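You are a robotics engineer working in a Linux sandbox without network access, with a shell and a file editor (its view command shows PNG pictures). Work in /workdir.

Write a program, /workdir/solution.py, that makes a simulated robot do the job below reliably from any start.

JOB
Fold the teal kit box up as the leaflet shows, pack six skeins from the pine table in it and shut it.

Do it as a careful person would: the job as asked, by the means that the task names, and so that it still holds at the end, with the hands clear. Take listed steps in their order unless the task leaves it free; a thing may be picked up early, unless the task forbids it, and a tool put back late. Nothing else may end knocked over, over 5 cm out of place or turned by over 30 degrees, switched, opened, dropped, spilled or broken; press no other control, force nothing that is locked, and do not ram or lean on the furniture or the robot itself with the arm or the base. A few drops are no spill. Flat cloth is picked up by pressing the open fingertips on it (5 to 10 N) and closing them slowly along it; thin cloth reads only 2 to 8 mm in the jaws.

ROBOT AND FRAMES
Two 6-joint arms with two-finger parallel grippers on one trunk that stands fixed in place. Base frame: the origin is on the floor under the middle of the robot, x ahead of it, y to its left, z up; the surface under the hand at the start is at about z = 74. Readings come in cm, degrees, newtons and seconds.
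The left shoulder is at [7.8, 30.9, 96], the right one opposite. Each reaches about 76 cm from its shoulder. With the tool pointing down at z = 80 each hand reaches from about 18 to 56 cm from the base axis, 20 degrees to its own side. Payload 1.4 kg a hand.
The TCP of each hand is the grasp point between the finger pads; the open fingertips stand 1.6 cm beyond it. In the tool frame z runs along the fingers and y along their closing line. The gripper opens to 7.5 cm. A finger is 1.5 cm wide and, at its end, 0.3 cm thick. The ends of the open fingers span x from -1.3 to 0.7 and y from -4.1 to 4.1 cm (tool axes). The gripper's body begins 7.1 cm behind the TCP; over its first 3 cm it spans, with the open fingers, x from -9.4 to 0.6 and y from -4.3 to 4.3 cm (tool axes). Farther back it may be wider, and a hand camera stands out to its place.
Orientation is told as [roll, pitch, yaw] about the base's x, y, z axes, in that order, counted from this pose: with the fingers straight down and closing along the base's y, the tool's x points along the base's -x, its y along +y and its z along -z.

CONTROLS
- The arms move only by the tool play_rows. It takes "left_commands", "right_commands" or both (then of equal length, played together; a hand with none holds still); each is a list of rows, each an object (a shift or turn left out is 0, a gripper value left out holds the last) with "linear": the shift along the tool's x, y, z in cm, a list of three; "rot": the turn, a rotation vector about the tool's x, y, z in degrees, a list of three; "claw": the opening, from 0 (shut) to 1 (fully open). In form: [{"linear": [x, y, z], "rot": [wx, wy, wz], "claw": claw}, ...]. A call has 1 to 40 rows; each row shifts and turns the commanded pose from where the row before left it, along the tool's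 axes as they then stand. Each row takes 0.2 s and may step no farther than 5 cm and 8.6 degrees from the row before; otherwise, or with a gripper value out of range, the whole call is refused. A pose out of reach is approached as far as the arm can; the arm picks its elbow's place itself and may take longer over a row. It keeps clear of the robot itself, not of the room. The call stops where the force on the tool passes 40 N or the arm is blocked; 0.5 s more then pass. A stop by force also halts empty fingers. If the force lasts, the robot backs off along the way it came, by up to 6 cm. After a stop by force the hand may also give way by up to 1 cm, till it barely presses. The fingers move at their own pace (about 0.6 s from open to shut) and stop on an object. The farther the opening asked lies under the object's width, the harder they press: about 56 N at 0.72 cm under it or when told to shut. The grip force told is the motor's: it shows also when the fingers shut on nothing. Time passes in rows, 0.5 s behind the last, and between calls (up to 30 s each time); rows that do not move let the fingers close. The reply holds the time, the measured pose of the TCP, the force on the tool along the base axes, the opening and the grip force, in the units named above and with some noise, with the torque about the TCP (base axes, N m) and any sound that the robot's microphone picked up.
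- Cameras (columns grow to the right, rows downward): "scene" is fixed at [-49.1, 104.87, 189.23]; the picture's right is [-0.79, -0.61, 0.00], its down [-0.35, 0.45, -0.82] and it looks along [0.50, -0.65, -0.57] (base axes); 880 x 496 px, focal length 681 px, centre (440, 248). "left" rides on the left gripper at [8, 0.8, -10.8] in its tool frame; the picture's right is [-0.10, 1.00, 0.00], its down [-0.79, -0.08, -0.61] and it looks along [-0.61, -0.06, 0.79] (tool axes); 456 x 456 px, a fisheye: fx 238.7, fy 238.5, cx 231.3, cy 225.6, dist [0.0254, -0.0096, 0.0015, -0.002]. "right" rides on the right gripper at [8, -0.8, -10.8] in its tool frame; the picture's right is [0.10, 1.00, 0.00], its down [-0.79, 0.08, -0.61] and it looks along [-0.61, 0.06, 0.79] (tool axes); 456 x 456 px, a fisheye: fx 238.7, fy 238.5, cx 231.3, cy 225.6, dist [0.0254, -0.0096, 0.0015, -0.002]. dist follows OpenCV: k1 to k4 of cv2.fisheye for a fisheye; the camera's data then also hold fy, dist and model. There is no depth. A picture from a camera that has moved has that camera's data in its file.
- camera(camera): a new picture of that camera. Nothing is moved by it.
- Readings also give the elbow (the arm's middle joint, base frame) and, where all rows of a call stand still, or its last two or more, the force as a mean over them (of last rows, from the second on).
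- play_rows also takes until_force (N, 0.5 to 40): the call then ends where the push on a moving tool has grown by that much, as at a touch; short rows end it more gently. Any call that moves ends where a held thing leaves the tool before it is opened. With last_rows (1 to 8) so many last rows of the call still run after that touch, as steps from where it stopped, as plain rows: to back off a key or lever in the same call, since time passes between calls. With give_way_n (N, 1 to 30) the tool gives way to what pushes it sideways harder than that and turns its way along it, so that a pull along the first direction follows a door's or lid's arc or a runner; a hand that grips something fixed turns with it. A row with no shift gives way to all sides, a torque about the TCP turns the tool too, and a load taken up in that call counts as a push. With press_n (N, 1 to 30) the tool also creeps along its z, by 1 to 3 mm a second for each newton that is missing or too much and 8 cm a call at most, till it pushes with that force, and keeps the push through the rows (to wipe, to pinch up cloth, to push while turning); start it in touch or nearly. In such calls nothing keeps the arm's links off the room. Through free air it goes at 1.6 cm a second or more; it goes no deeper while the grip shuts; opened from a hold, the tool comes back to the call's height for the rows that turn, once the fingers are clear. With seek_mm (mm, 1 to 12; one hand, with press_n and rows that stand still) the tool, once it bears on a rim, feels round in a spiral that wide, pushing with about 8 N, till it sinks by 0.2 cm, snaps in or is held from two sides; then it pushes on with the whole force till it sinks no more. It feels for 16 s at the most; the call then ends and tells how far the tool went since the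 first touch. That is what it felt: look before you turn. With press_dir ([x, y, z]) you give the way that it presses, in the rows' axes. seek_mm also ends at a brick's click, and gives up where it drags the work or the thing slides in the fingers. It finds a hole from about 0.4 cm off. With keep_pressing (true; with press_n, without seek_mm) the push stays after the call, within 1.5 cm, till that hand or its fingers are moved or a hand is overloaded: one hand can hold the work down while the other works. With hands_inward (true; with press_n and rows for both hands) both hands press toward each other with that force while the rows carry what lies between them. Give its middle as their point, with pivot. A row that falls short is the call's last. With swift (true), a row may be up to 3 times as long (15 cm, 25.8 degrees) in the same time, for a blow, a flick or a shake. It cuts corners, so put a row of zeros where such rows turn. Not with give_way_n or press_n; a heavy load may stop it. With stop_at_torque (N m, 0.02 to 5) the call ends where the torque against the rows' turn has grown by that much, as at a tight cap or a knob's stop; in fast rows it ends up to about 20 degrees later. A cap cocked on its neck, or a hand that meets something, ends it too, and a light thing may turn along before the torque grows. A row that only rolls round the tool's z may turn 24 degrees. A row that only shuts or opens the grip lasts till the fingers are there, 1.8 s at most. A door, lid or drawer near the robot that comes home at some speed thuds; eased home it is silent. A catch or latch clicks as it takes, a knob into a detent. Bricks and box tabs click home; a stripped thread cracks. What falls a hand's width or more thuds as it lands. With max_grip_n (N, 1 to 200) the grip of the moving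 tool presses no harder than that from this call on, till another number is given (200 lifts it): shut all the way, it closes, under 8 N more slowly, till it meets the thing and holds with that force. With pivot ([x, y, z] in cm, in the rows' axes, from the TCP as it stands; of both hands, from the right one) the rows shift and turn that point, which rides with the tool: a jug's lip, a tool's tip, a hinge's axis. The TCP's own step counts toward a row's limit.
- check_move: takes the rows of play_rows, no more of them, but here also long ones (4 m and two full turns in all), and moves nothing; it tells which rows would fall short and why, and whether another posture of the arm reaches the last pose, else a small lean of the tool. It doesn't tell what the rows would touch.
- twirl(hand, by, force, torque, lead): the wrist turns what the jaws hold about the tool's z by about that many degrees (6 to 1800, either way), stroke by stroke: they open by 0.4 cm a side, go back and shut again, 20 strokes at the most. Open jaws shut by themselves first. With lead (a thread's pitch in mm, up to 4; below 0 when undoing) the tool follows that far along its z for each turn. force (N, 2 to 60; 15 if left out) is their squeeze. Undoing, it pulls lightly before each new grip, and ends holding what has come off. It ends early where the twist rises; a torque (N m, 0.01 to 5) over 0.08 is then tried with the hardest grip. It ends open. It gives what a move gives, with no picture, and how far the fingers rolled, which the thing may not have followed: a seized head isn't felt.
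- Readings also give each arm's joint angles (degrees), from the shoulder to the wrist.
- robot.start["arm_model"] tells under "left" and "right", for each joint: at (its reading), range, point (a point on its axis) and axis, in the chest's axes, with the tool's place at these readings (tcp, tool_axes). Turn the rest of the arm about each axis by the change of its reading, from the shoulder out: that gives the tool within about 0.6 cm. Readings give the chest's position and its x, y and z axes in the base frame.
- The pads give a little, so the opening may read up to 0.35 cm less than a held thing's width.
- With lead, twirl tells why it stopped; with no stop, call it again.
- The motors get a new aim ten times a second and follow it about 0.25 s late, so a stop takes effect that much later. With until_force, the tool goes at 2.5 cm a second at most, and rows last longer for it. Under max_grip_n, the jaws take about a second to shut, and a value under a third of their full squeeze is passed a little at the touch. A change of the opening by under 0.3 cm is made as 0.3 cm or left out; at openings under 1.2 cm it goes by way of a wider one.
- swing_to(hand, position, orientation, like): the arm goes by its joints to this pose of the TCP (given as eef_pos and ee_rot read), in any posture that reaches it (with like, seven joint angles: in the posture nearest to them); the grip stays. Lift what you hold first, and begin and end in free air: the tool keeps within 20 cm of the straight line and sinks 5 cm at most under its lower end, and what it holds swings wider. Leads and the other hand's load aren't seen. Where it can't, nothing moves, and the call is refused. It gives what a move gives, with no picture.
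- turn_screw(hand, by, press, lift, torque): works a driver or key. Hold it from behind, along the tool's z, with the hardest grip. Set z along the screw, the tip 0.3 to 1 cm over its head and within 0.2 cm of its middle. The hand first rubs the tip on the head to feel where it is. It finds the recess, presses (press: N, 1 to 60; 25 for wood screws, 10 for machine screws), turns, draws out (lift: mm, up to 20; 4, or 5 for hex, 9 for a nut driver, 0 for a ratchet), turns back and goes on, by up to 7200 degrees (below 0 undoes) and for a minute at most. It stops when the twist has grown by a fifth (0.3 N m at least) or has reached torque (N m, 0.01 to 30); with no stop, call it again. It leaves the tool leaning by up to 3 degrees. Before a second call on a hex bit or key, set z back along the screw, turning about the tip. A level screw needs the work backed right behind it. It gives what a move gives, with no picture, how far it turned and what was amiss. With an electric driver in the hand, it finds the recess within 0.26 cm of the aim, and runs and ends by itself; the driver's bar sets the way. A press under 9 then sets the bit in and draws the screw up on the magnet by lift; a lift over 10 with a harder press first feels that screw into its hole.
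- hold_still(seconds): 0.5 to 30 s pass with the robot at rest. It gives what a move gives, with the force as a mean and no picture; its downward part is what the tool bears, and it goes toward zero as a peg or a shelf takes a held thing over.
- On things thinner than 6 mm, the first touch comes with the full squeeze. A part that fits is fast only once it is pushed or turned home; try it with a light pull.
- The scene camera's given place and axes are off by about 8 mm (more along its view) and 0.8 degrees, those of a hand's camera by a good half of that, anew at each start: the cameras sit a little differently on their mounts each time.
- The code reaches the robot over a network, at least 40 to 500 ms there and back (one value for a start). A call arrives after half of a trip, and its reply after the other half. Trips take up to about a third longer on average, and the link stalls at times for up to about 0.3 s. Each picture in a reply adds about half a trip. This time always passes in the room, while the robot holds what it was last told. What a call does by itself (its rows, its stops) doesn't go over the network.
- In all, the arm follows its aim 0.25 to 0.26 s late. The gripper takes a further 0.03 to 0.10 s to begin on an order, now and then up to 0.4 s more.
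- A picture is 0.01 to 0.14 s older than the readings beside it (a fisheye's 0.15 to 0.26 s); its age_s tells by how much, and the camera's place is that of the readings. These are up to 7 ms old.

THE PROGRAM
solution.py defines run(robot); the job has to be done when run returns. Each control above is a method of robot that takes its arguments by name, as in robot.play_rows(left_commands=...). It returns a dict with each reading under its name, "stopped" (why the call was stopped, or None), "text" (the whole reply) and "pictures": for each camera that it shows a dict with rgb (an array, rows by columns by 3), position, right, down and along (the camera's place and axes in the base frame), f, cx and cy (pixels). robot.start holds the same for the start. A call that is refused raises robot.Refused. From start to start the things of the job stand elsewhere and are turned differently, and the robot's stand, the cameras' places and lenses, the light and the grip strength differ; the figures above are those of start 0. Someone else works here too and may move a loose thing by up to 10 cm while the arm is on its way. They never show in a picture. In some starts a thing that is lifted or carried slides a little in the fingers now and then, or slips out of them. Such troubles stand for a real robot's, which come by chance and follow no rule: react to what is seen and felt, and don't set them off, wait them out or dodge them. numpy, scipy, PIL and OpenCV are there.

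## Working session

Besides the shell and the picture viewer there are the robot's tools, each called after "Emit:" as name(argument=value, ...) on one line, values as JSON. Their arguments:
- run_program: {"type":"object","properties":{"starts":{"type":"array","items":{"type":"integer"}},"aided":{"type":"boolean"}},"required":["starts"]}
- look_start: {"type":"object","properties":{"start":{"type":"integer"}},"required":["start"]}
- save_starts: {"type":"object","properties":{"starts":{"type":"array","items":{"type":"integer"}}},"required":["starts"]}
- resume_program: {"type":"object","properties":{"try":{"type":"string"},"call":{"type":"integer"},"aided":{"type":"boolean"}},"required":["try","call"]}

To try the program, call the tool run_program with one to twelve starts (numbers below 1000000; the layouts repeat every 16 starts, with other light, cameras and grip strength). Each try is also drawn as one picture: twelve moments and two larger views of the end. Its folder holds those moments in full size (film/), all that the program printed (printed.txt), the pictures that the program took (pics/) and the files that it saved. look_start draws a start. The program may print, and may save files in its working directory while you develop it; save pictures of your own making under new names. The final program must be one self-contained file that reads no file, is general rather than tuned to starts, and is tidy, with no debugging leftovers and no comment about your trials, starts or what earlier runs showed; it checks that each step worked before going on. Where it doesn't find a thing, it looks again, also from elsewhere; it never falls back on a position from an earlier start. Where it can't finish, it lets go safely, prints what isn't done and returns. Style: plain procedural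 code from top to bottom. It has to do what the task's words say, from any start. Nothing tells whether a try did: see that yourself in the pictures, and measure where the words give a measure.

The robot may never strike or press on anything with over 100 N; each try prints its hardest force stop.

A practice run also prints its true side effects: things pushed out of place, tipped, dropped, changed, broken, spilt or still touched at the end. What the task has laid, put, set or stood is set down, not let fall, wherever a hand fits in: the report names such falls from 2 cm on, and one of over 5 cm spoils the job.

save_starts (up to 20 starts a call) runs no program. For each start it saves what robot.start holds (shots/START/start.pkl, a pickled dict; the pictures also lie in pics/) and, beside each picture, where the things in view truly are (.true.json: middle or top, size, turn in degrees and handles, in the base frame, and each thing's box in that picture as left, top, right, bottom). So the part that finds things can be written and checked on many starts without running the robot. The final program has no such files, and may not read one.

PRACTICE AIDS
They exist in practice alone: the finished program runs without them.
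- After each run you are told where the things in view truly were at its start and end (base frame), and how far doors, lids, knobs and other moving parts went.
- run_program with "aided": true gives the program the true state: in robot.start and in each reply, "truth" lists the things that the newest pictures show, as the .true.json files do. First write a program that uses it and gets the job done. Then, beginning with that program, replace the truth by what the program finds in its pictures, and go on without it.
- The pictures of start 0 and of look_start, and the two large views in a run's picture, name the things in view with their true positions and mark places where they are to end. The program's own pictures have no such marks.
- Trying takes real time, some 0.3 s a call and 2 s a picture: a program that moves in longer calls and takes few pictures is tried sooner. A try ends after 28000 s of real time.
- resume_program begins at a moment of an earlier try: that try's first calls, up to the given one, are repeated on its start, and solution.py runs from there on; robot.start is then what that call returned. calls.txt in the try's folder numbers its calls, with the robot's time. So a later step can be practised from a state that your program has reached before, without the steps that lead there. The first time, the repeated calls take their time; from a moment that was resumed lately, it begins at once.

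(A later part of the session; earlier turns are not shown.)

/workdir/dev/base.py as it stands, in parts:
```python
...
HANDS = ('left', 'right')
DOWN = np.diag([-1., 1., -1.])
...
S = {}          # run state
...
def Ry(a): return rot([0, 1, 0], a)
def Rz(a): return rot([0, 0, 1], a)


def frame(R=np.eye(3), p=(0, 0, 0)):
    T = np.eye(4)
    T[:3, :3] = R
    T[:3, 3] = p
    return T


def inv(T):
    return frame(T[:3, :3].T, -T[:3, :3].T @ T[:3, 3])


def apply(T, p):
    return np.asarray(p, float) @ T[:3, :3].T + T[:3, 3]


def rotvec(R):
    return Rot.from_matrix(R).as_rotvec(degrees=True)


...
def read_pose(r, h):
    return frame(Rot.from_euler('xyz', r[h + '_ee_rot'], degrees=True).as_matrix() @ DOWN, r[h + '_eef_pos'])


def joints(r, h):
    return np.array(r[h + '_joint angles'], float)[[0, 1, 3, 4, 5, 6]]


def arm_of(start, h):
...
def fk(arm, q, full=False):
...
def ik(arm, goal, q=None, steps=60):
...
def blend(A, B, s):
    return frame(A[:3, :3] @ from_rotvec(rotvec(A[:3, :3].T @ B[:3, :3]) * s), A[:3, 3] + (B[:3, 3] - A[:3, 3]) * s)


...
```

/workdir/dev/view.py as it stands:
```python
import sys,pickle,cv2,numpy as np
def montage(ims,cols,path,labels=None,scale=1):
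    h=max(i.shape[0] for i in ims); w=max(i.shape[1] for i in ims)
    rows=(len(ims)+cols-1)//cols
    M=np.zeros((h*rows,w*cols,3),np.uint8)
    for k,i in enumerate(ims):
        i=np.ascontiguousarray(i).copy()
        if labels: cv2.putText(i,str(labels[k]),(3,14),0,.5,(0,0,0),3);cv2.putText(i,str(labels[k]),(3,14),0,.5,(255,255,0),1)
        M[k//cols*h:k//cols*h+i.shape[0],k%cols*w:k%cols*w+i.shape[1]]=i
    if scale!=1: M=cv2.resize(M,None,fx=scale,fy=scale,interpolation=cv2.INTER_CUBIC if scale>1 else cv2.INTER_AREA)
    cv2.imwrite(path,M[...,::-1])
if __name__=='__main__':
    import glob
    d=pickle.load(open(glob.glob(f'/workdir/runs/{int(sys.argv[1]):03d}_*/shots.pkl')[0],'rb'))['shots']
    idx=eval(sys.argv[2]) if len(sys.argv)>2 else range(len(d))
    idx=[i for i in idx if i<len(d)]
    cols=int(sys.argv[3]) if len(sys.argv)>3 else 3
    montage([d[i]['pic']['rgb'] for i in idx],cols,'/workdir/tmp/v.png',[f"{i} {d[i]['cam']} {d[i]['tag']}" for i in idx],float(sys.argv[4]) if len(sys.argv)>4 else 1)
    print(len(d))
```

View /workdir/tmp/v.png

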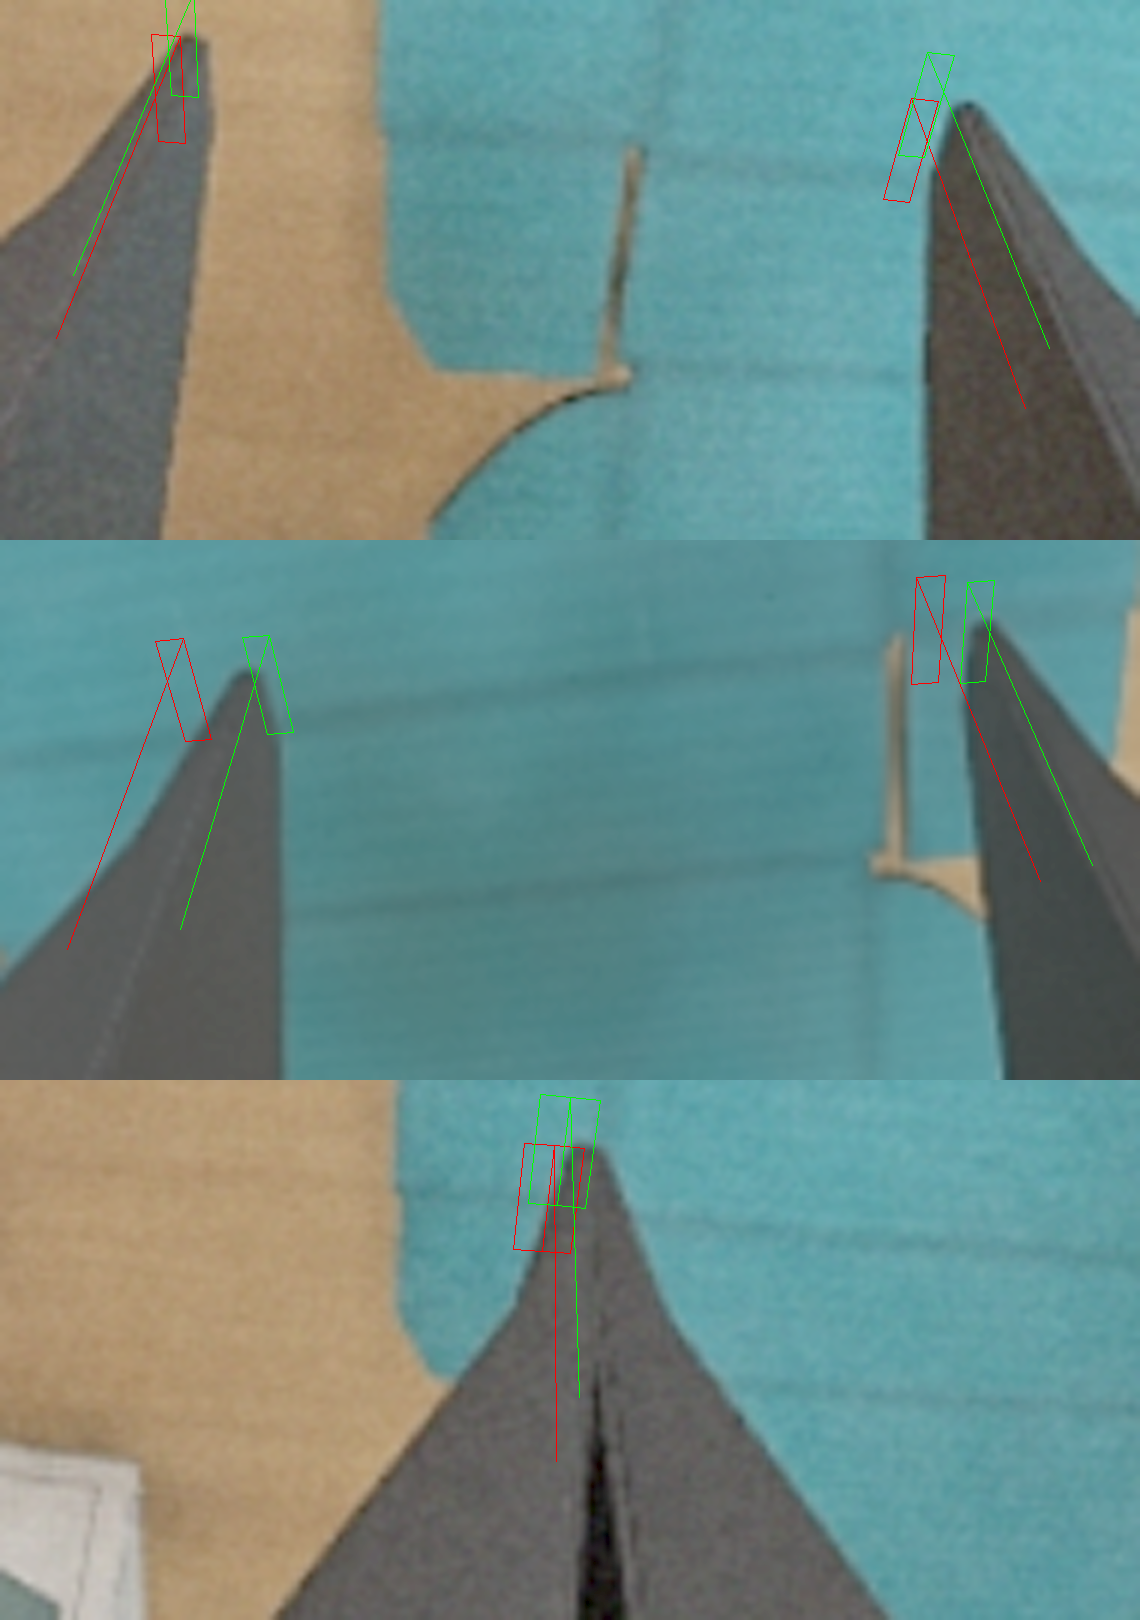

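```bash
cd /workdir/dev
cat > motion1.py <<'EOF'

TIP = np.array([0, 0, 1.6])
CAL7 = {'left': ([-0.09, 0.69, -0.17, -0.1, 0.57, -1.6], [0.43, 0.06, 0.09, 0.54, -0.6, -0.65]),
        'right': ([-1.28, 1.05, -0.26, 0.96, -1.45, -2.67], [0.04, 0.05, -0.05, -0.37, 0.0, -0.13])}
NAMES = {'right side': 'sideR', 'left side': 'sideL', 'right front ear': 'fearR', 'left front ear': 'fearL', 'right back ear': 'bearR',
         'left back ear': 'bearL', 'front wall': 'front', 'wall top': 'rim', 'inner wall': 'inner', 'back wall': 'back', 'lid': 'lid',
         'lid flap': 'flap', 'left lid wing': 'wingL', 'right lid wing': 'wingR'}


def log(*a):
    with open('log.txt', 'a') as f:
        print(*[np.round(x, 2).tolist() if isinstance(x, (np.ndarray, float)) else x for x in a], file=f)


def begin(robot):
    r = robot.start
    S.update(robot=robot, r=r, cmd={h: read_pose(r, h) for h in HANDS}, shots=[], calls=0, ang={})
    if 'arm_model' in r:
        S['arm'] = {h: arm_of(r, h) for h in HANDS}
    else:
        S['arm'] = pickle.load(open('/workdir/runs/003_start7/shots.pkl', 'rb'))['arm']
    S['off'] = {h: np.array(CAL7[h][0]) for h in HANDS}
    S['aim'] = {h: true_pose(h) for h in HANDS}
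    S['q'] = {h: joints(r, h) + S['off'][h] for h in HANDS}
    S['box'] = frame(Rz(1.75), [38.8, 3.0, 74.0])
    truth(r)


def truth(r):
    seen = {}
    for t in r.get('truth', []):
        if t['name'] == 'teal kit box':
            S['tbox'] = t['centre'] + [t['yaw'] + 90, t['tilt']]
        elif t['name'][13:] in NAMES:
            seen[NAMES[t['name'][13:]]] = t['now']
    S['ang'].update(seen)
    S['seen'] = seen
    return seen


def rebox():
    x, y, z, a, tilt = S['tbox']
    S['box'] = frame(Rz(a), [x, y, 74])


def true_pose(h):
    q, arm = joints(S['r'], h), S['arm'][h]
    return read_pose(S['r'], h) @ inv(fk(arm, q)) @ fk(arm, q + S['off'][h])


def tip(h):
    return apply(inv(S['box']) @ true_pose(h), TIP)


def say(tag=''):
    r = S['r']
    log(f"{S['calls']}", tag, *[f"{h[0]} {np.round(tip(h), 2).tolist()} F{np.round(S['box'][:3, :3].T @ r[h + '_force'], 0).astype(int).tolist()} o{r[h + '_opening']:.1f}" for h in HANDS],
        'box', S.get('tbox'), ' '.join(f'{k}={v:.0f}' for k, v in sorted(S['seen'].items()) if abs(v) > .6), *[l for l in r['text'].split('\n') if 'sound' in l or 'click' in l or 'hear' in l])


def play(paths, **opts):
    """paths: hand -> list of (true pose, claw), one per row."""
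    n = max(len(p) for p in paths.values())
    for i in range(0, n, 40):
        args = {}
        for h, path in paths.items():
            rows, T = [], S['cmd'][h]
            for k in range(i, min(i + 40, n)):
                A, claw = path[min(k, len(path) - 1)]
                q, e = ik(S['arm'][h], A, S['q'][h])
                if e > .3: log('UNREACHABLE', h, A[:3, 3], q, e)
                S['q'][h], S['aim'][h] = q, A
                G = fk(S['arm'][h], q - S['off'][h])
                D = inv(T) @ G
                row = {'linear': D[:3, 3].tolist(), 'rot': rotvec(D[:3, :3]).tolist()}
                if claw is not None:
                    row['claw'] = float(claw)
                rows.append(row)
                T = G
            args[h + '_commands'] = rows
            S['cmd'][h] = T
        r = S['r'] = S['robot'].play_rows(**args, **opts)
        S['calls'] += 1
        truth(r)
        if r['stopped']:
            log('STOPPED', r['stopped'])
            for h in paths:
                S['cmd'][h] = read_pose(r, h)
                S['aim'][h] = true_pose(h)
            break
    return r


def move(left=None, right=None, claw=None, speed=15., **opts):
    """left/right: pose or list of poses (box axes, at the fingertip)."""
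    goals = {h: (g if isinstance(g, list) else [g]) for h, g in (('left', left), ('right', right)) if g is not None}
    paths = {h: [] for h in goals}
    at = {h: S['aim'][h] @ frame(p=TIP) for h in goals}
    for k in range(max(len(g) for g in goals.values())):
        to = {h: S['box'] @ g[min(k, len(g) - 1)] for h, g in goals.items()}
        n = 1
        for h in goals:
            D = inv(at[h]) @ to[h]
            n = max(n, int(np.ceil(max(np.linalg.norm(D[:3, 3]) / (speed * .2), np.linalg.norm(rotvec(D[:3, :3])) / min(7.5, speed * .8)))))
        for h in goals:
            c = claw.get(h) if isinstance(claw, dict) else claw
            paths[h] += [(blend(at[h], to[h], (i + 1) / n) @ frame(p=-TIP), c) for i in range(n)]
        at = to
    return play(paths, **opts)


def grip(h, claw, **opts):
    return play({h: [(S['aim'][h], claw)]}, **opts)


def shot(cam, tag=''):
    r = S['robot'].camera(camera=cam)
    S['calls'] += 1
    pic = r['pictures'][cam]
    truth(r)
    S['shots'].append(dict(cam=cam, tag=tag, pic=pic, truth=r.get('truth'), ang=dict(S['ang']), tbox=S.get('tbox'),
                           r={k: v for k, v in S['r'].items() if k not in ('pictures', 'truth')}, cmd=dict(S['cmd'])))
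    pickle.dump(dict(shots=S['shots'], arm=S.get('arm')), open('shots.pkl', 'wb'))
    return pic


def tool(p, head=0., lean=0., spin=0.):
    """Fingertip pose: fingers lean by `lean` toward heading `head`, spun about their own axis."""
    return frame(Rz(head) @ Ry(-lean) @ Rz(spin) @ DOWN, p)
EOF
cat > e2.py <<'EOF'

def run(robot):
    begin(robot)
    move(left=tool([0, 8, 12], -60, 25), right=tool([0, -16, 10], 90, 30), claw=0)
    move(left=tool([0, 6, -1.5], -60, 25), right=tool([0, -15.5, 1], 90, 30), speed=8); say('hold')
    move(right=tool([0, -15.5, -.6], 90, 30), speed=5); say('table')
    shot('right', 'table')
    for y in (-14.5, -14, -13.5):
        move(right=tool([0, y, -.4], 90, 30), speed=5); say(y)
    shot('right', 'edge')
    for a in (5, 10, 15, 20, 30, 45):
        r = 3.8
        move(right=tool([0, -9.65 - r * np.cos(np.radians(a)), r * np.sin(np.radians(a))], 90, 30), speed=5); say(a)
    shot('right', '45'); shot('left', '45')
    for y, z in ((-11, 3), (-13, 3), (-16, 3), (-11, 3), (-9.7, 3), (-16, 3), (-9, 3), (-8, 3), (-16, 3), (-7, 3), (-16, 3)):
        move(right=tool([0, y, z], 90, 30), speed=8); say((y, z))
    S['r'] = robot.hold_still(seconds=10); truth(S['r']); say('wait')
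    shot('right'); shot('left')
EOF
cat base.py model.py motion1.py e2.py > ../solution.py
```

```text
(no output)
```

Emit:
run_program(starts=[7], aided=true)

```text
start 7: the program ran to its end; ended at 40 s after 30 calls; force stops 0; side effects: kit box is still touched; picture: runs/004_start7/film.png
truly, at the start (base frame, cm): teal kit box middle [38.8, 3.0, 74.1], turned -88.0 degrees; skein middle [23.3, -20.6, 75.3], turned -82.0 degrees; teal kit box inside top [39.0, 3.0, 74.3], turned -88.0 degrees; skein middle [47.6, 26.2, 75.3], turned -132.0 degrees; skein middle [30.4, 23.2, 75.3], turned -168.0 degrees; skein middle [47.4, -24.0, 75.3], turned 50.0 degrees; skein middle [39.3, 24.1, 75.3], turned -139.0 degrees; skein middle [30.8, -19.7, 75.3], turned -31.0 degrees; teal kit box right front ear middle [29.7, -9.3, 74.1], turned to -0.0 degrees (shut 90.0, open 0.0); teal kit box right side middle [39.2, -9.0, 74.1], turned to 0.0 degrees (shut 90.0, open 0.0); teal kit box left side middle [38.5, 15.0, 74.1], turned to 0.0 degrees (shut 90.0, open 0.0); teal kit box left front ear middle [29.0, 14.7, 74.1], turned to -0.0 degrees (shut 90.0, open 0.0); teal kit box front wall middle [29.5, 2.7, 74.1], turned to -0.0 degrees (shut 90.0, open 0.0); teal kit box wall top middle [26.8, 2.7, 74.1], turned to -0.0 degrees (shut 90.0, open 0.0); teal kit box inner wall middle [24.2, 2.6, 74.1], turned to -0.0 degrees (shut 90.0, open 0.0); teal kit box right back ear middle [48.4, -8.7, 74.1], turned to 0.0 degrees (shut 90.0, open 0.0)
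truly, at the end (base frame, cm): teal kit box middle [38.9, 2.9, 74.1], turned -88.0 degrees; skein middle [23.3, -20.6, 75.3], turned -82.0 degrees; teal kit box inside top [39.1, 2.9, 74.3], turned -88.0 degrees; skein middle [47.6, 26.2, 75.3], turned -132.0 degrees; skein middle [30.4, 23.2, 75.3], turned -168.0 degrees; skein middle [47.4, -24.0, 75.3], turned 50.0 degrees; skein middle [39.3, 24.1, 75.3], turned -139.0 degrees; skein middle [30.8, -19.7, 75.3], turned -31.0 degrees; teal kit box left side middle [38.6, 14.9, 74.2], turned to 0.0 degrees (shut 90.0, open 0.0); teal kit box right side middle [39.3, -9.1, 74.2], turned to -0.0 degrees (shut 90.0, open 0.0); teal kit box left back ear middle [47.8, 15.1, 74.2], turned to 0.0 degrees (shut 90.0, open 0.0); teal kit box right back ear middle [48.5, -8.9, 74.2], turned to 0.0 degrees (shut 90.0, open 0.0); teal kit box left front ear middle [29.1, 14.6, 74.2], turned to -0.0 degrees (shut 90.0, open 0.0); teal kit box right front ear middle [29.8, -9.4, 74.2], turned to 0.0 degrees (shut 90.0, open 0.0); teal kit box back wall middle [48.2, 3.1, 74.1], turned to 0.0 degrees (shut 90.0, open 0.0); teal kit box front wall middle [29.7, 2.6, 74.2], turned to 0.0 degrees (shut 90.0, open 0.0)
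truly, parts that move: teal kit box right front ear turns from 90 (shut) to 0 (open) degrees: -0 at the start, -0 to -0 on the way, 0 at the end; teal kit box right side turns from 90 (shut) to 0 (open) degrees: 0 at the start, 0 to 0 on the way, -0 at the end; teal kit box left side turns from 90 (shut) to 0 (open) degrees: 0 at the start, 0 to 0 on the way, 0 at the end; teal kit box left front ear turns from 90 (shut) to 0 (open) degrees: -0 at the start, -0 to -0 on the way, -0 at the end; teal kit box front wall turns from 90 (shut) to 0 (open) degrees: -0 at the start, -0 to -0 on the way, 0 at the end; teal kit box wall top turns from 90 (shut) to 0 (open) degrees: -0 at the start, -0 to -0 on the way, -0 at the end; teal kit box inner wall turns from 90 (shut) to 0 (open) degrees: -0 at the start, -0 to -0 on the way, -0 at the end; teal kit box right back ear turns from 90 (shut) to 0 (open) degrees: 0 at the start, 0 to 0 on the way, 0 at the end
```

```bash
cd /workdir; cat $(ls -d runs/* | tail -1)/log.txt; python3 dev/view.py 4 "range(6)" 3
```

```text
2 hold l [0.37, 5.94, 0.16] F[-5, 5, 12] o0.0 r [0.52, -15.58, 1.34] F[0, -1, 2] o0.0 box [38.9, 3.0, 74.1, 2.0, 0] 
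3 table l [0.37, 5.94, 0.16] F[-3, 5, 11] o0.0 r [0.41, -15.61, -0.14] F[0, -2, 2] o0.0 box [38.9, 3.0, 74.1, 2.0, 0] 
5 -14.5 l [0.38, 5.94, 0.16] F[-4, 4, 12] o0.0 r [0.42, -15.44, -0.1] F[0, -5, 3] o0.0 box [38.9, 3.0, 74.1, 2.0, 0] 
6 -14 l [0.38, 5.93, 0.16] F[-5, 5, 12] o0.0 r [0.06, -14.55, -0.07] F[-2, -1, 1] o0.0 box [38.9, 3.0, 74.1, 2.0, 0] 
7 -13.5 l [0.39, 5.93, 0.16] F[-4, 4, 11] o0.0 r [0.02, -14.23, -0.06] F[-2, -4, 3] o0.0 box [38.9, 3.0, 74.1, 2.0, 0] 
9 5 l [0.38, 5.93, 0.16] F[-4, 3, 11] o0.0 r [-0.01, -14.15, 0.02] F[0, -2, -1] o0.0 box [38.9, 3.0, 74.1, 2.0, 0] 
10 10 l [0.39, 5.93, 0.16] F[-3, 5, 13] o0.0 r [-0.03, -14.08, 0.07] F[1, -2, 0] o0.0 box [38.9, 3.0, 74.1, 2.0, 0] 
11 15 l [0.39, 5.93, 0.16] F[-4, 5, 11] o0.0 r [-0.22, -13.72, 0.28] F[1, 0, -2] o0.0 box [38.9, 2.9, 74.1, 2.0, 0] 
12 20 l [0.4, 5.92, 0.16] F[-4, 5, 12] o0.0 r [-0.22, -13.65, 0.7] F[2, 0, -1] o0.0 box [38.9, 2.9, 74.1, 2.0, 0] 
13 30 l [0.4, 5.92, 0.16] F[-4, 4, 12] o0.0 r [-0.22, -13.36, 1.37] F[0, 0, -2] o0.0 box [38.9, 2.9, 74.1, 2.0, 0] 
14 45 l [0.4, 5.92, 0.16] F[-3, 3, 12] o0.0 r [-0.21, -12.75, 2.13] F[-1, -1, -1] o0.0 box [38.9, 2.9, 74.1, 2.0, 0] 
17 (-11, 3) l [0.4, 5.92, 0.16] F[-3, 2, 12] o0.0 r [-0.07, -11.15, 2.72] F[-1, 0, 0] o0.0 box [38.9, 2.9, 74.1, 2.0, 0] 
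18 (-13, 3) l [0.41, 5.91, 0.16] F[-4, 4, 13] o0.0 r [0.1, -13.08, 2.51] F[0, 0, 0] o0.0 box [38.9, 2.9, 74.1, 2.0, 0] 
19 (-16, 3) l [0.41, 5.91, 0.16] F[-4, 5, 11] o0.0 r [0.27, -16.19, 2.63] F[1, 1, -1] o0.0 box [38.9, 2.9, 74.1, 2.0, 0] 
20 (-11, 3) l [0.41, 5.9, 0.16] F[-3, 3, 11] o0.0 r [-0.16, -11.04, 3.3] F[-2, -2, 1] o0.0 box [38.9, 2.9, 74.1, 2.0, 0] 
21 (-9.7, 3) l [0.42, 5.9, 0.16] F[-4, 4, 11] o0.0 r [-0.25, -9.75, 3.16] F[-3, -3, 1] o0.0 box [38.9, 2.9, 74.1, 2.0, 0] 
22 (-16, 3) l [0.42, 5.9, 0.16] F[-4, 4, 11] o0.0 r [0.1, -15.96, 2.59] F[1, 1, -1] o0.0 box [38.9, 2.9, 74.1, 2.0, 0] 
23 (-9, 3) l [0.42, 5.9, 0.16] F[-3, 3, 12] o0.0 r [-0.15, -9.1, 3.09] F[-3, 0, 1] o0.0 box [38.9, 2.9, 74.1, 2.0, 0] 
24 (-8, 3) l [0.43, 5.89, 0.16] F[-3, 2, 12] o0.0 r [-0.16, -8.17, 3.12] F[-3, -1, 0] o0.0 box [38.9, 2.9, 74.1, 2.0, 0] 
25 (-16, 3) l [0.43, 5.89, 0.16] F[-3, 3, 11] o0.0 r [0.11, -15.89, 2.65] F[4, 1, -1] o0.0 box [38.9, 2.9, 74.1, 2.0, 0] 
26 (-7, 3) l [0.4, 5.88, 0.15] F[-4, 3, 13] o0.0 r [-0.07, -7.05, 3.12] F[-2, -2, 0] o0.0 box [38.9, 2.9, 74.1, 2.0, 0] 
27 (-16, 3) l [0.41, 5.88, 0.15] F[-2, 4, 12] o0.0 r [0.06, -15.83, 2.78] F[1, 1, -1] o0.0 box [38.9, 2.9, 74.1, 2.0, 0] 
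27 wait l [0.43, 5.85, 0.15] F[-3, 4, 12] o0.0 r [0.04, -15.87, 2.8] F[2, 1, -1] o0.0 box [38.9, 2.9, 74.1, 2.0, 0] 
6
```

View /workdir/tmp/v.png

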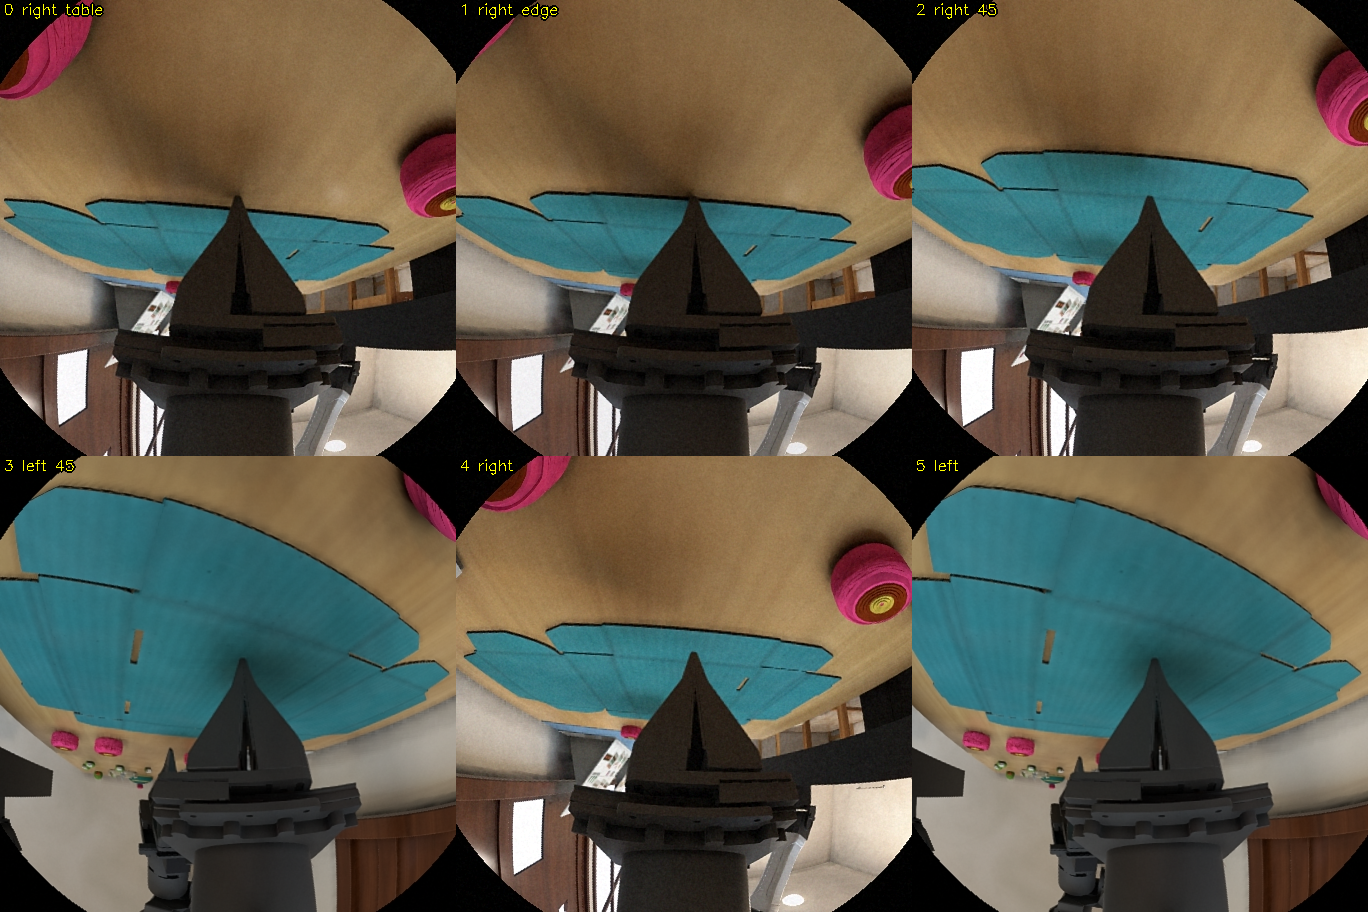

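```bash
cd /workdir/dev; cat > e3.py <<'EOF'

def run(robot):
    begin(robot)
    move(left=tool([0, 8, 12], -60, 25), right=tool([0, -16, 10], 90, 30), claw=0)
    move(left=tool([0, 3, -2.5], -60, 25), speed=8); say('hold')
    for lean, spin, push in [(30, 0, 2), (30, 0, 3.5), (45, 0, 2), (45, 0, 3.5), (10, 0, 2), (10, 0, 3.5), (-15, 0, 3), (30, -80, 3), (55, -80, 2), (55, -80, 3.5)]:
        rebox()
        t = lambda y, z: tool([0, y, z], 90, lean, spin)
        move(right=[t(-16, 5), t(-16, 1.5)])
        move(right=[t(-15.5, -.8), t(-14.4 + push, -.8)], speed=5); say((lean, spin, push))
        o = []
        for z in (0, .6, 1.2, 2):
            move(right=t(-14.4 + push, z), speed=3); o.append((np.round(tip('right')[1:], 2).tolist(), round(S['ang']['sideR'])))
        log('    ', o)
        move(right=[t(-17, 2), t(-17, 5)])
        if S['ang']['sideR'] > 1:
            log('    rest', S['ang']['sideR'])
            move(right=[t(-13.5, 5), t(-13.5, -1), t(-13.5, 5)], speed=8)
    move(right=t(-17, 10), left=tool([0, 8, 12], -60, 25))
EOF
cat base.py model.py motion1.py e3.py > ../solution.py; cat > last.sh <<'EOF'
#!/bin/bash
d=$(ls -d /workdir/runs/* | sort -V | tail -1); echo $d; cat $d/log.txt | cut -c1-${1:-230}
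EOF
chmod +x last.sh
```

```text
(no output)
```

Emit:
run_program(starts=[7], aided=true)

```text
start 7: the program ran to its end; ended at 98 s after 73 calls; force stops 1, the hardest at 46 N; side effects: none; picture: runs/005_start7/film.png
truly, at the start (base frame, cm): teal kit box middle [38.8, 3.0, 74.1], turned -88.0 degrees; skein middle [23.3, -20.6, 75.3], turned -82.0 degrees; teal kit box inside top [39.0, 3.0, 74.3], turned -88.0 degrees; skein middle [47.6, 26.2, 75.3], turned -132.0 degrees; skein middle [30.4, 23.2, 75.3], turned -168.0 degrees; skein middle [47.4, -24.0, 75.3], turned 50.0 degrees; skein middle [39.3, 24.1, 75.3], turned -139.0 degrees; skein middle [30.8, -19.7, 75.3], turned -31.0 degrees; teal kit box right front ear middle [29.7, -9.3, 74.1], turned to -0.0 degrees (shut 90.0, open 0.0); teal kit box right side middle [39.2, -9.0, 74.1], turned to 0.0 degrees (shut 90.0, open 0.0); teal kit box left side middle [38.5, 15.0, 74.1], turned to 0.0 degrees (shut 90.0, open 0.0); teal kit box left front ear middle [29.0, 14.7, 74.1], turned to -0.0 degrees (shut 90.0, open 0.0); teal kit box front wall middle [29.5, 2.7, 74.1], turned to -0.0 degrees (shut 90.0, open 0.0); teal kit box wall top middle [26.8, 2.7, 74.1], turned to -0.0 degrees (shut 90.0, open 0.0); teal kit box inner wall middle [24.2, 2.6, 74.1], turned to -0.0 degrees (shut 90.0, open 0.0); teal kit box right back ear middle [48.4, -8.7, 74.1], turned to 0.0 degrees (shut 90.0, open 0.0)
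truly, at the end (base frame, cm): teal kit box middle [39.6, 7.1, 74.2], turned -92.0 degrees; skein middle [23.3, -20.6, 75.3], turned -82.0 degrees; teal kit box inside top [39.8, 7.1, 74.3], turned -92.0 degrees; skein middle [47.6, 26.2, 75.3], turned -132.0 degrees; skein middle [30.4, 23.9, 75.3], turned -167.0 degrees; skein middle [47.4, -24.0, 75.3], turned 50.0 degrees; skein middle [39.3, 24.1, 75.3], turned -139.0 degrees; skein middle [30.8, -19.7, 75.3], turned -31.0 degrees; teal kit box left side middle [40.0, 19.1, 74.2], turned to 0.0 degrees (shut 90.0, open 0.0); teal kit box left front ear middle [30.5, 19.4, 74.2], turned to -0.0 degrees (shut 90.0, open 0.0); teal kit box left back ear middle [49.2, 18.8, 74.2], turned to 0.0 degrees (shut 90.0, open 0.0); teal kit box front wall middle [30.3, 7.4, 74.2], turned to 0.0 degrees (shut 90.0, open 0.0); teal kit box back wall middle [48.9, 6.8, 74.2], turned to -0.0 degrees (shut 90.0, open 0.0); teal kit box wall top middle [27.6, 7.5, 74.2], turned to 0.0 degrees (shut 90.0, open 0.0); teal kit box right side middle [39.2, -4.9, 74.2], turned to 0.0 degrees (shut 90.0, open 0.0); teal kit box inner wall middle [25.0, 7.6, 74.2], turned to -0.0 degrees (shut 90.0, open 0.0)
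truly, parts that move: teal kit box right front ear turns from 90 (shut) to 0 (open) degrees: -0 at the start, -0 to 0.1 on the way, 0.1 at the end; teal kit box right side turns from 90 (shut) to 0 (open) degrees: 0 at the start, 0 to 0 on the way, 0 at the end; teal kit box left side turns from 90 (shut) to 0 (open) degrees: 0 at the start, 0 to 0 on the way, 0 at the end; teal kit box left front ear turns from 90 (shut) to 0 (open) degrees: -0 at the start, -0 to -0 on the way, -0 at the end; teal kit box front wall turns from 90 (shut) to 0 (open) degrees: -0 at the start, -0 to -0 on the way, 0 at the end; teal kit box wall top turns from 90 (shut) to 0 (open) degrees: -0 at the start, -0 to -0 on the way, 0 at the end; teal kit box inner wall turns from 90 (shut) to 0 (open) degrees: -0 at the start, -0 to -0 on the way, -0 at the end; teal kit box right back ear turns from 90 (shut) to 0 (open) degrees: 0 at the start, 0 to 0.1 on the way, 0.1 at the end
```

```bash
/workdir/dev/last.sh
```

```text
/workdir/runs/005_start7
2 hold l [0.35, 3.16, 0.11] F[-6, 7, 19] o0.0 r [-0.11, -16.13, 10.19] F[-1, -1, 0] o0.0 box [39.3, 2.5, 74.1, 2.0, 0] 
4 (30, 0, 2) l [-0.11, 3.67, 0.1] F[-6, 6, 18] o0.0 r [0.55, -14.82, -0.19] F[-2, -7, 7] o0.0 box [39.3, 2.5, 74.1, 2.0, 0] 
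     [([-14.1, -0.02], 0), ([-13.99, 0.06], 0), ([-12.93, 0.48], 0), ([-12.8, 1.21], 0)]
11 (30, 0, 3.5) l [-0.06, 3.63, 0.1] F[-6, 6, 19] o0.0 r [0.49, -14.13, -0.2] F[-4, -9, 10] o0.0 box [39.3, 2.5, 74.1, 2.0, 0] 
     [([-13.98, -0.02], 0), ([-13.83, 0.11], 0), ([-11.63, 0.51], 0), ([-11.42, 1.2], 0)]
18 (45, 0, 2) l [-0.03, 3.7, 0.11] F[-6, 6, 18] o0.0 r [0.69, -14.04, -0.06] F[0, -9, 8] o0.0 box [39.4, 2.4, 74.1, 2.0, 0] 
     [([-14.06, -0.01], 0), ([-14.08, 0.04], 0), ([-13.88, 0.23], 0), ([-12.78, 1.23], 0)]
STOPPED stopped in row 8 (right hand): the force on the tool passed its limit at 46 N (the readings are from after the stop); the commanded pose is now the measured one
25 (45, 0, 3.5) l [-0.07, 3.85, 0.3] F[0, 1, 0] o0.0 r [0.7, -14.25, -0.03] F[-1, 0, 0] o0.0 box [39.4, 2.5, 74.1, 2.0, 0] 
     [([-13.0, 0.12], 0), ([-12.96, 0.18], 0), ([-12.78, 0.32], 0), ([-10.93, 1.28], 0)]
32 (10, 0, 2) l [-0.1, 3.1, 0.37] F[0, 0, 1] o0.0 r [0.17, -13.06, -0.29] F[-2, -2, 3] o0.0 box [39.5, 5.2, 74.2, 0.0, 0] 
     [([-12.64, -0.16], 0), ([-12.58, 0.05], 0), ([-12.56, 0.55], 0), ([-12.55, 1.31], 0)]
39 (10, 0, 3.5) l [-0.16, 0.71, 0.36] F[1, 1, 1] o0.0 r [0.25, -13.6, -0.29] F[-2, -2, 3] o0.0 box [39.6, 7.0, 74.2, -2.0, 0] 
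     [([-13.6, -0.25], 0), ([-13.51, -0.17], 0), ([-13.25, 0.17], 0), ([-13.11, 1.02], 0)]
46 (-15, 0, 3) l [-0.24, -0.84, 0.35] F[0, 0, 1] o0.0 r [0.2, -18.6, 4.87] F[-2, -2, 0] o0.0 box [39.6, 7.2, 74.1, -2.0, 0] 
     [([-18.86, 5.22], 0), ([-19.06, 5.34], 0), ([-19.07, 5.87], 0), ([-19.21, 6.78], 0)]
53 (30, -80, 3) l [-0.24, -0.92, 0.35] F[0, 0, 2] o0.0 r [0.3, -18.76, 4.82] F[-1, -1, 0] o0.0 box [39.6, 7.2, 74.1, -2.0, 0] 
     [([-18.8, 5.13], 0), ([-18.91, 5.64], 0), ([-19.0, 6.16], 0), ([-19.15, 7.02], 0)]
60 (55, -80, 2) l [-0.24, -0.84, 0.35] F[0, 1, 1] o0.0 r [0.39, -19.83, 4.25] F[3, -1, -1] o0.0 box [39.6, 7.1, 74.1, -2.0, 0] 
     [([-19.85, 4.95], 0), ([-19.93, 5.61], 0), ([-20.01, 6.2], 0), ([-20.15, 6.92], 0)]
67 (55, -80, 3.5) l [-0.22, -0.86, 0.33] F[0, -1, 0] o0.0 r [0.4, -18.34, 4.57] F[4, -1, -3] o0.0 box [39.6, 7.1, 74.1, -2.0, 0] 
     [([-18.5, 5.22], 0), ([-18.46, 5.76], 0), ([-18.56, 6.35], 0), ([-18.57, 7.24], 0)]
```

```bash
cd /workdir/dev; python3 - <<'EOF'
s=open('motion1.py').read()
s=s.replace("""        if r['stopped']:
            log('STOPPED', r['stopped'])
            for h in paths:""","""        extra = [l for l in r['text'].split('\\n') if not l.startswith(('time', 'left_', 'right_', 'chest', 'left joints', 'right joints'))]
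        if extra: log('TEXT', extra)
        if r['stopped']:
            log('STOPPED', r['stopped'])
            for h in HANDS:""")
s=s.replace(""", *[l for l in r['text'].split('\\n') if 'sound' in l or 'click' in l or 'hear' in l])""",")")
s=s.replace("""def tool(p, head=0., lean=0., spin=0.):""","""def tool(p, head=0., lean=0., spin=0., y=0.):""").replace("@ DOWN, p)\n","@ DOWN, p) @ frame(p=[0, -y, 0])\n")
s=s.replace("""def tip(h):
    return apply(inv(S['box']) @ true_pose(h), TIP)""","""def tip(h, y=0.):
    return apply(inv(S['box']) @ true_pose(h), TIP + [0, y, 0])""")
open('motion1.py','w').write(s)
EOF
cat > e3.py <<'EOF'

def run(robot):
    begin(robot)
    move(left=tool([0, 8, 12], -60, 25), right=tool([0, -16, 10], 90, 20, -90), claw={'left': 0, 'right': 1})
    move(left=tool([0, 5, -2.5], -60, 25), speed=8); say('hold')
    for lean, push in [(8, 2), (20, 2), (20, 3.5), (35, 2), (35, 3.5), (50, 2)]:
        rebox()
        t = lambda y, z: tool([0, y, z], 90, lean, -90, -3.75)
        move(right=[t(-16, 5), t(-16, 1.5)])
        move(right=[t(-15.5, -.8), t(-14.4 + push, -.8)], speed=5); say((lean, push)); log(tip('right', -3.75))
        if push == 2: shot('right', lean)
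        o = []
        for z in (0, .6, 1.2, 2):
            move(right=t(-14.4 + push, z), speed=3); o.append((np.round(tip('right', -3.75)[1:], 2).tolist(), round(S['ang']['sideR'])))
        log('    ', o)
        move(right=[t(-17, 2), t(-17, 5)])
        if S['ang']['sideR'] > 1:
            log('    rest', S['ang']['sideR'])
            move(right=[t(-13.5, 5), t(-13.5, -1), t(-13.5, 5)], speed=8)
    move(right=t(-17, 10), left=tool([0, 8, 12], -60, 25))
EOF
cat base.py model.py motion1.py e3.py > ../solution.py
```

```text
(no output)
```

Emit:
run_program(starts=[7], aided=true)

```text
start 7: the program ran to its end; ended at 60 s after 49 calls; force stops 0; side effects: none; picture: runs/006_start7/film.png
truly, at the start (base frame, cm): teal kit box middle [38.8, 3.0, 74.1], turned -88.0 degrees; skein middle [23.3, -20.6, 75.3], turned -82.0 degrees; teal kit box inside top [39.0, 3.0, 74.3], turned -88.0 degrees; skein middle [47.6, 26.2, 75.3], turned -132.0 degrees; skein middle [30.4, 23.2, 75.3], turned -168.0 degrees; skein middle [47.4, -24.0, 75.3], turned 50.0 degrees; skein middle [39.3, 24.1, 75.3], turned -139.0 degrees; skein middle [30.8, -19.7, 75.3], turned -31.0 degrees; teal kit box right front ear middle [29.7, -9.3, 74.1], turned to -0.0 degrees (shut 90.0, open 0.0); teal kit box right side middle [39.2, -9.0, 74.1], turned to 0.0 degrees (shut 90.0, open 0.0); teal kit box left side middle [38.5, 15.0, 74.1], turned to 0.0 degrees (shut 90.0, open 0.0); teal kit box left front ear middle [29.0, 14.7, 74.1], turned to -0.0 degrees (shut 90.0, open 0.0); teal kit box front wall middle [29.5, 2.7, 74.1], turned to -0.0 degrees (shut 90.0, open 0.0); teal kit box wall top middle [26.8, 2.7, 74.1], turned to -0.0 degrees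 (shut 90.0, open 0.0); teal kit box inner wall middle [24.2, 2.6, 74.1], turned to -0.0 degrees (shut 90.0, open 0.0); teal kit box right back ear middle [48.4, -8.7, 74.1], turned to 0.0 degrees (shut 90.0, open 0.0)
truly, at the end (base frame, cm): teal kit box middle [39.0, 2.8, 74.2], turned -88.0 degrees; skein middle [23.3, -20.6, 75.3], turned -82.0 degrees; teal kit box inside top [39.2, 2.8, 74.3], turned -88.0 degrees; skein middle [47.6, 26.2, 75.3], turned -132.0 degrees; skein middle [30.4, 23.2, 75.3], turned -168.0 degrees; skein middle [47.4, -24.0, 75.3], turned 50.0 degrees; skein middle [39.3, 24.1, 75.3], turned -139.0 degrees; skein middle [30.8, -19.7, 75.3], turned -31.0 degrees; teal kit box left side middle [38.7, 14.8, 74.2], turned to 0.0 degrees (shut 90.0, open 0.0); teal kit box right side middle [39.3, -9.2, 74.2], turned to 0.0 degrees (shut 90.0, open 0.0); teal kit box left front ear middle [29.2, 14.6, 74.2], turned to 0.0 degrees (shut 90.0, open 0.0); teal kit box right back ear middle [48.6, -8.9, 74.2], turned to 0.0 degrees (shut 90.0, open 0.0); teal kit box left back ear middle [47.9, 15.1, 74.2], turned to 0.0 degrees (shut 90.0, open 0.0); teal kit box right front ear middle [29.9, -9.4, 74.2], turned to 0.0 degrees (shut 90.0, open 0.0); teal kit box front wall middle [29.7, 2.6, 74.2], turned to 0.0 degrees (shut 90.0, open 0.0); teal kit box back wall middle [48.3, 3.1, 74.2], turned to -0.0 degrees (shut 90.0, open 0.0)
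truly, parts that move: teal kit box right front ear turns from 90 (shut) to 0 (open) degrees: -0 at the start, -0 to -0 on the way, 0 at the end; teal kit box right side turns from 90 (shut) to 0 (open) degrees: 0 at the start, 0 to 8.7 on the way, 0 at the end; teal kit box left side turns from 90 (shut) to 0 (open) degrees: 0 at the start, 0 to 0 on the way, 0 at the end; teal kit box left front ear turns from 90 (shut) to 0 (open) degrees: -0 at the start, -0 to -0 on the way, 0 at the end; teal kit box front wall turns from 90 (shut) to 0 (open) degrees: -0 at the start, -0 to -0 on the way, 0 at the end; teal kit box wall top turns from 90 (shut) to 0 (open) degrees: -0 at the start, -0 to -0 on the way, -0 at the end; teal kit box inner wall turns from 90 (shut) to 0 (open) degrees: -0 at the start, -0 to -0 on the way, -0 at the end; teal kit box right back ear turns from 90 (shut) to 0 (open) degrees: 0 at the start, 0 to 0 on the way, 0 at the end
```

```bash
/workdir/dev/last.sh
```

```text
/workdir/runs/006_start7
2 hold l [0.27, 5.08, 0.1] F[-6, 7, 20] o0.0 r [0.04, -16.03, 10.47] F[-1, -1, 0] o7.5 box [38.9, 3.0, 74.1, 2.0, 0] 
4 (8, 2) l [0.21, 5.08, 0.1] F[-6, 6, 19] o0.0 r [0.08, -10.55, -0.1] F[-3, -5, 2] o7.5 box [38.9, 3.0, 74.1, 2.0, 0] 
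[0.07, -14.29, -0.43]
     [([-14.29, -0.33], 1), ([-14.28, -0.2], 1), ([-14.17, 0.17], 1), ([-12.9, 1.28], 1)]
12 (20, 2) l [0.25, 5.15, 0.1] F[-6, 6, 20] o0.0 r [0.05, -10.65, 0.67] F[-3, -4, 3] o7.5 box [38.9, 2.9, 74.1, 2.0, 0] 
[0.01, -14.23, -0.43]
     [([-14.26, -0.27], 1), ([-14.24, -0.2], 2), ([-14.28, 0.01], 4), ([-12.97, 1.3], 1)]
20 (20, 3.5) l [0.27, 5.13, 0.12] F[-6, 5, 19] o0.0 r [0.11, -10.51, 0.51] F[-3, -8, 3] o7.5 box [38.9, 2.9, 74.1, 2.0, 0] 
[0.06, -14.14, -0.43]
     [([-14.14, -0.28], 1), ([-14.15, -0.14], 3), ([-14.15, 0.01], 4), ([-14.12, 0.42], 9)]
27 (35, 2) l [0.3, 5.08, 0.12] F[-6, 6, 19] o0.0 r [0.4, -11.12, 1.57] F[-3, -7, 5] o7.5 box [39.0, 2.9, 74.1, 2.0, 0] 
[0.33, -14.29, -0.43]
     [([-14.28, -0.36], 0), ([-14.33, -0.27], 0), ([-13.0, 0.6], 0), ([-12.7, 1.32], 0)]
35 (35, 3.5) l [0.24, 5.17, 0.12] F[-5, 7, 18] o0.0 r [0.25, -10.85, 1.44] F[-4, -10, 7] o7.5 box [39.0, 2.8, 74.1, 2.0, 0] 
[0.14, -14.11, -0.42]
     [([-14.13, -0.35], 0), ([-14.14, -0.3], 0), ([-14.16, -0.2], 0), ([-11.5, 1.33], 0)]
42 (50, 2) l [0.29, 5.15, 0.1] F[-5, 4, 18] o0.0 r [0.88, -11.76, 2.42] F[3, -9, 5] o7.5 box [39.0, 2.8, 74.1, 1.0, 0] 
[0.76, -14.23, -0.4]
     [([-14.24, -0.36], 0), ([-14.23, -0.3], 0), ([-12.97, 0.38], 0), ([-12.74, 1.18], 0)]
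```

```bash
cd /workdir/dev
cat > e4.py <<'EOF'

def run(robot):
    begin(robot)
    move(left=tool([0, 8, 12], -60, 25), right=tool([0, -16, 10], 90, 20, -90), claw={'left': 0, 'right': 1})
    move(left=tool([0, 5, -2.5], -60, 25), speed=8); say('hold')
    rebox()
    t = lambda y, z, lean: tool([0, y, z], 90, lean, -90, -3.75)
    move(right=[t(-16, 5, 15), t(-16, 1.5, 15)])
    move(right=[t(-15.5, -1, 15), t(-11, -1, 15)], speed=5); say(); log(tip('right', -3.75))
    for y, z, l in [(-11, .8, 17), (-11, 1.2, 25), (-11, 1.2, 35), (-11, 1.2, 45), (-11, 1, 55)]:
        move(right=t(y, z, l), speed=8); log(l, tip('right', -3.75), S['ang']['sideR'])
    shot('right')
    move(right=[t(-17, 1, 45), t(-17, 5, 30)]); say('rest')
    if S['ang']['sideR'] < 5: return
    grip('right', 0)
    t = lambda y, z, lean: tool([0, y, z], 90, lean, -90)
    for y, z in [(-11, 1.5), (-10, 2.5), (-9, 3), (-8, 3), (-7, 3), (-6.5, 2), (-6, 1)]:
        move(right=[t(-16, 5, 40), t(-16, .3, 50), t(-12, .5, 50), t(y, z, 50)], speed=10); a = S['ang']['sideR']; say((y, z))
        move(right=[t(-10, 3.5, 50), t(-16, 3, 50)] if y > -9.5 else t(-16, z, 50), speed=10); b = S['ang']['sideR']
        truth(robot.hold_still(seconds=10)); log('   fold', a, 'rest', b, S['ang']['sideR'])
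    shot('right'); shot('left')
    move(right=t(-17, 10, 30), left=tool([0, 8, 12], -60, 25)); say()
EOF
cat base.py model.py motion1.py e4.py > ../solution.py
```

```text
(no output)
```

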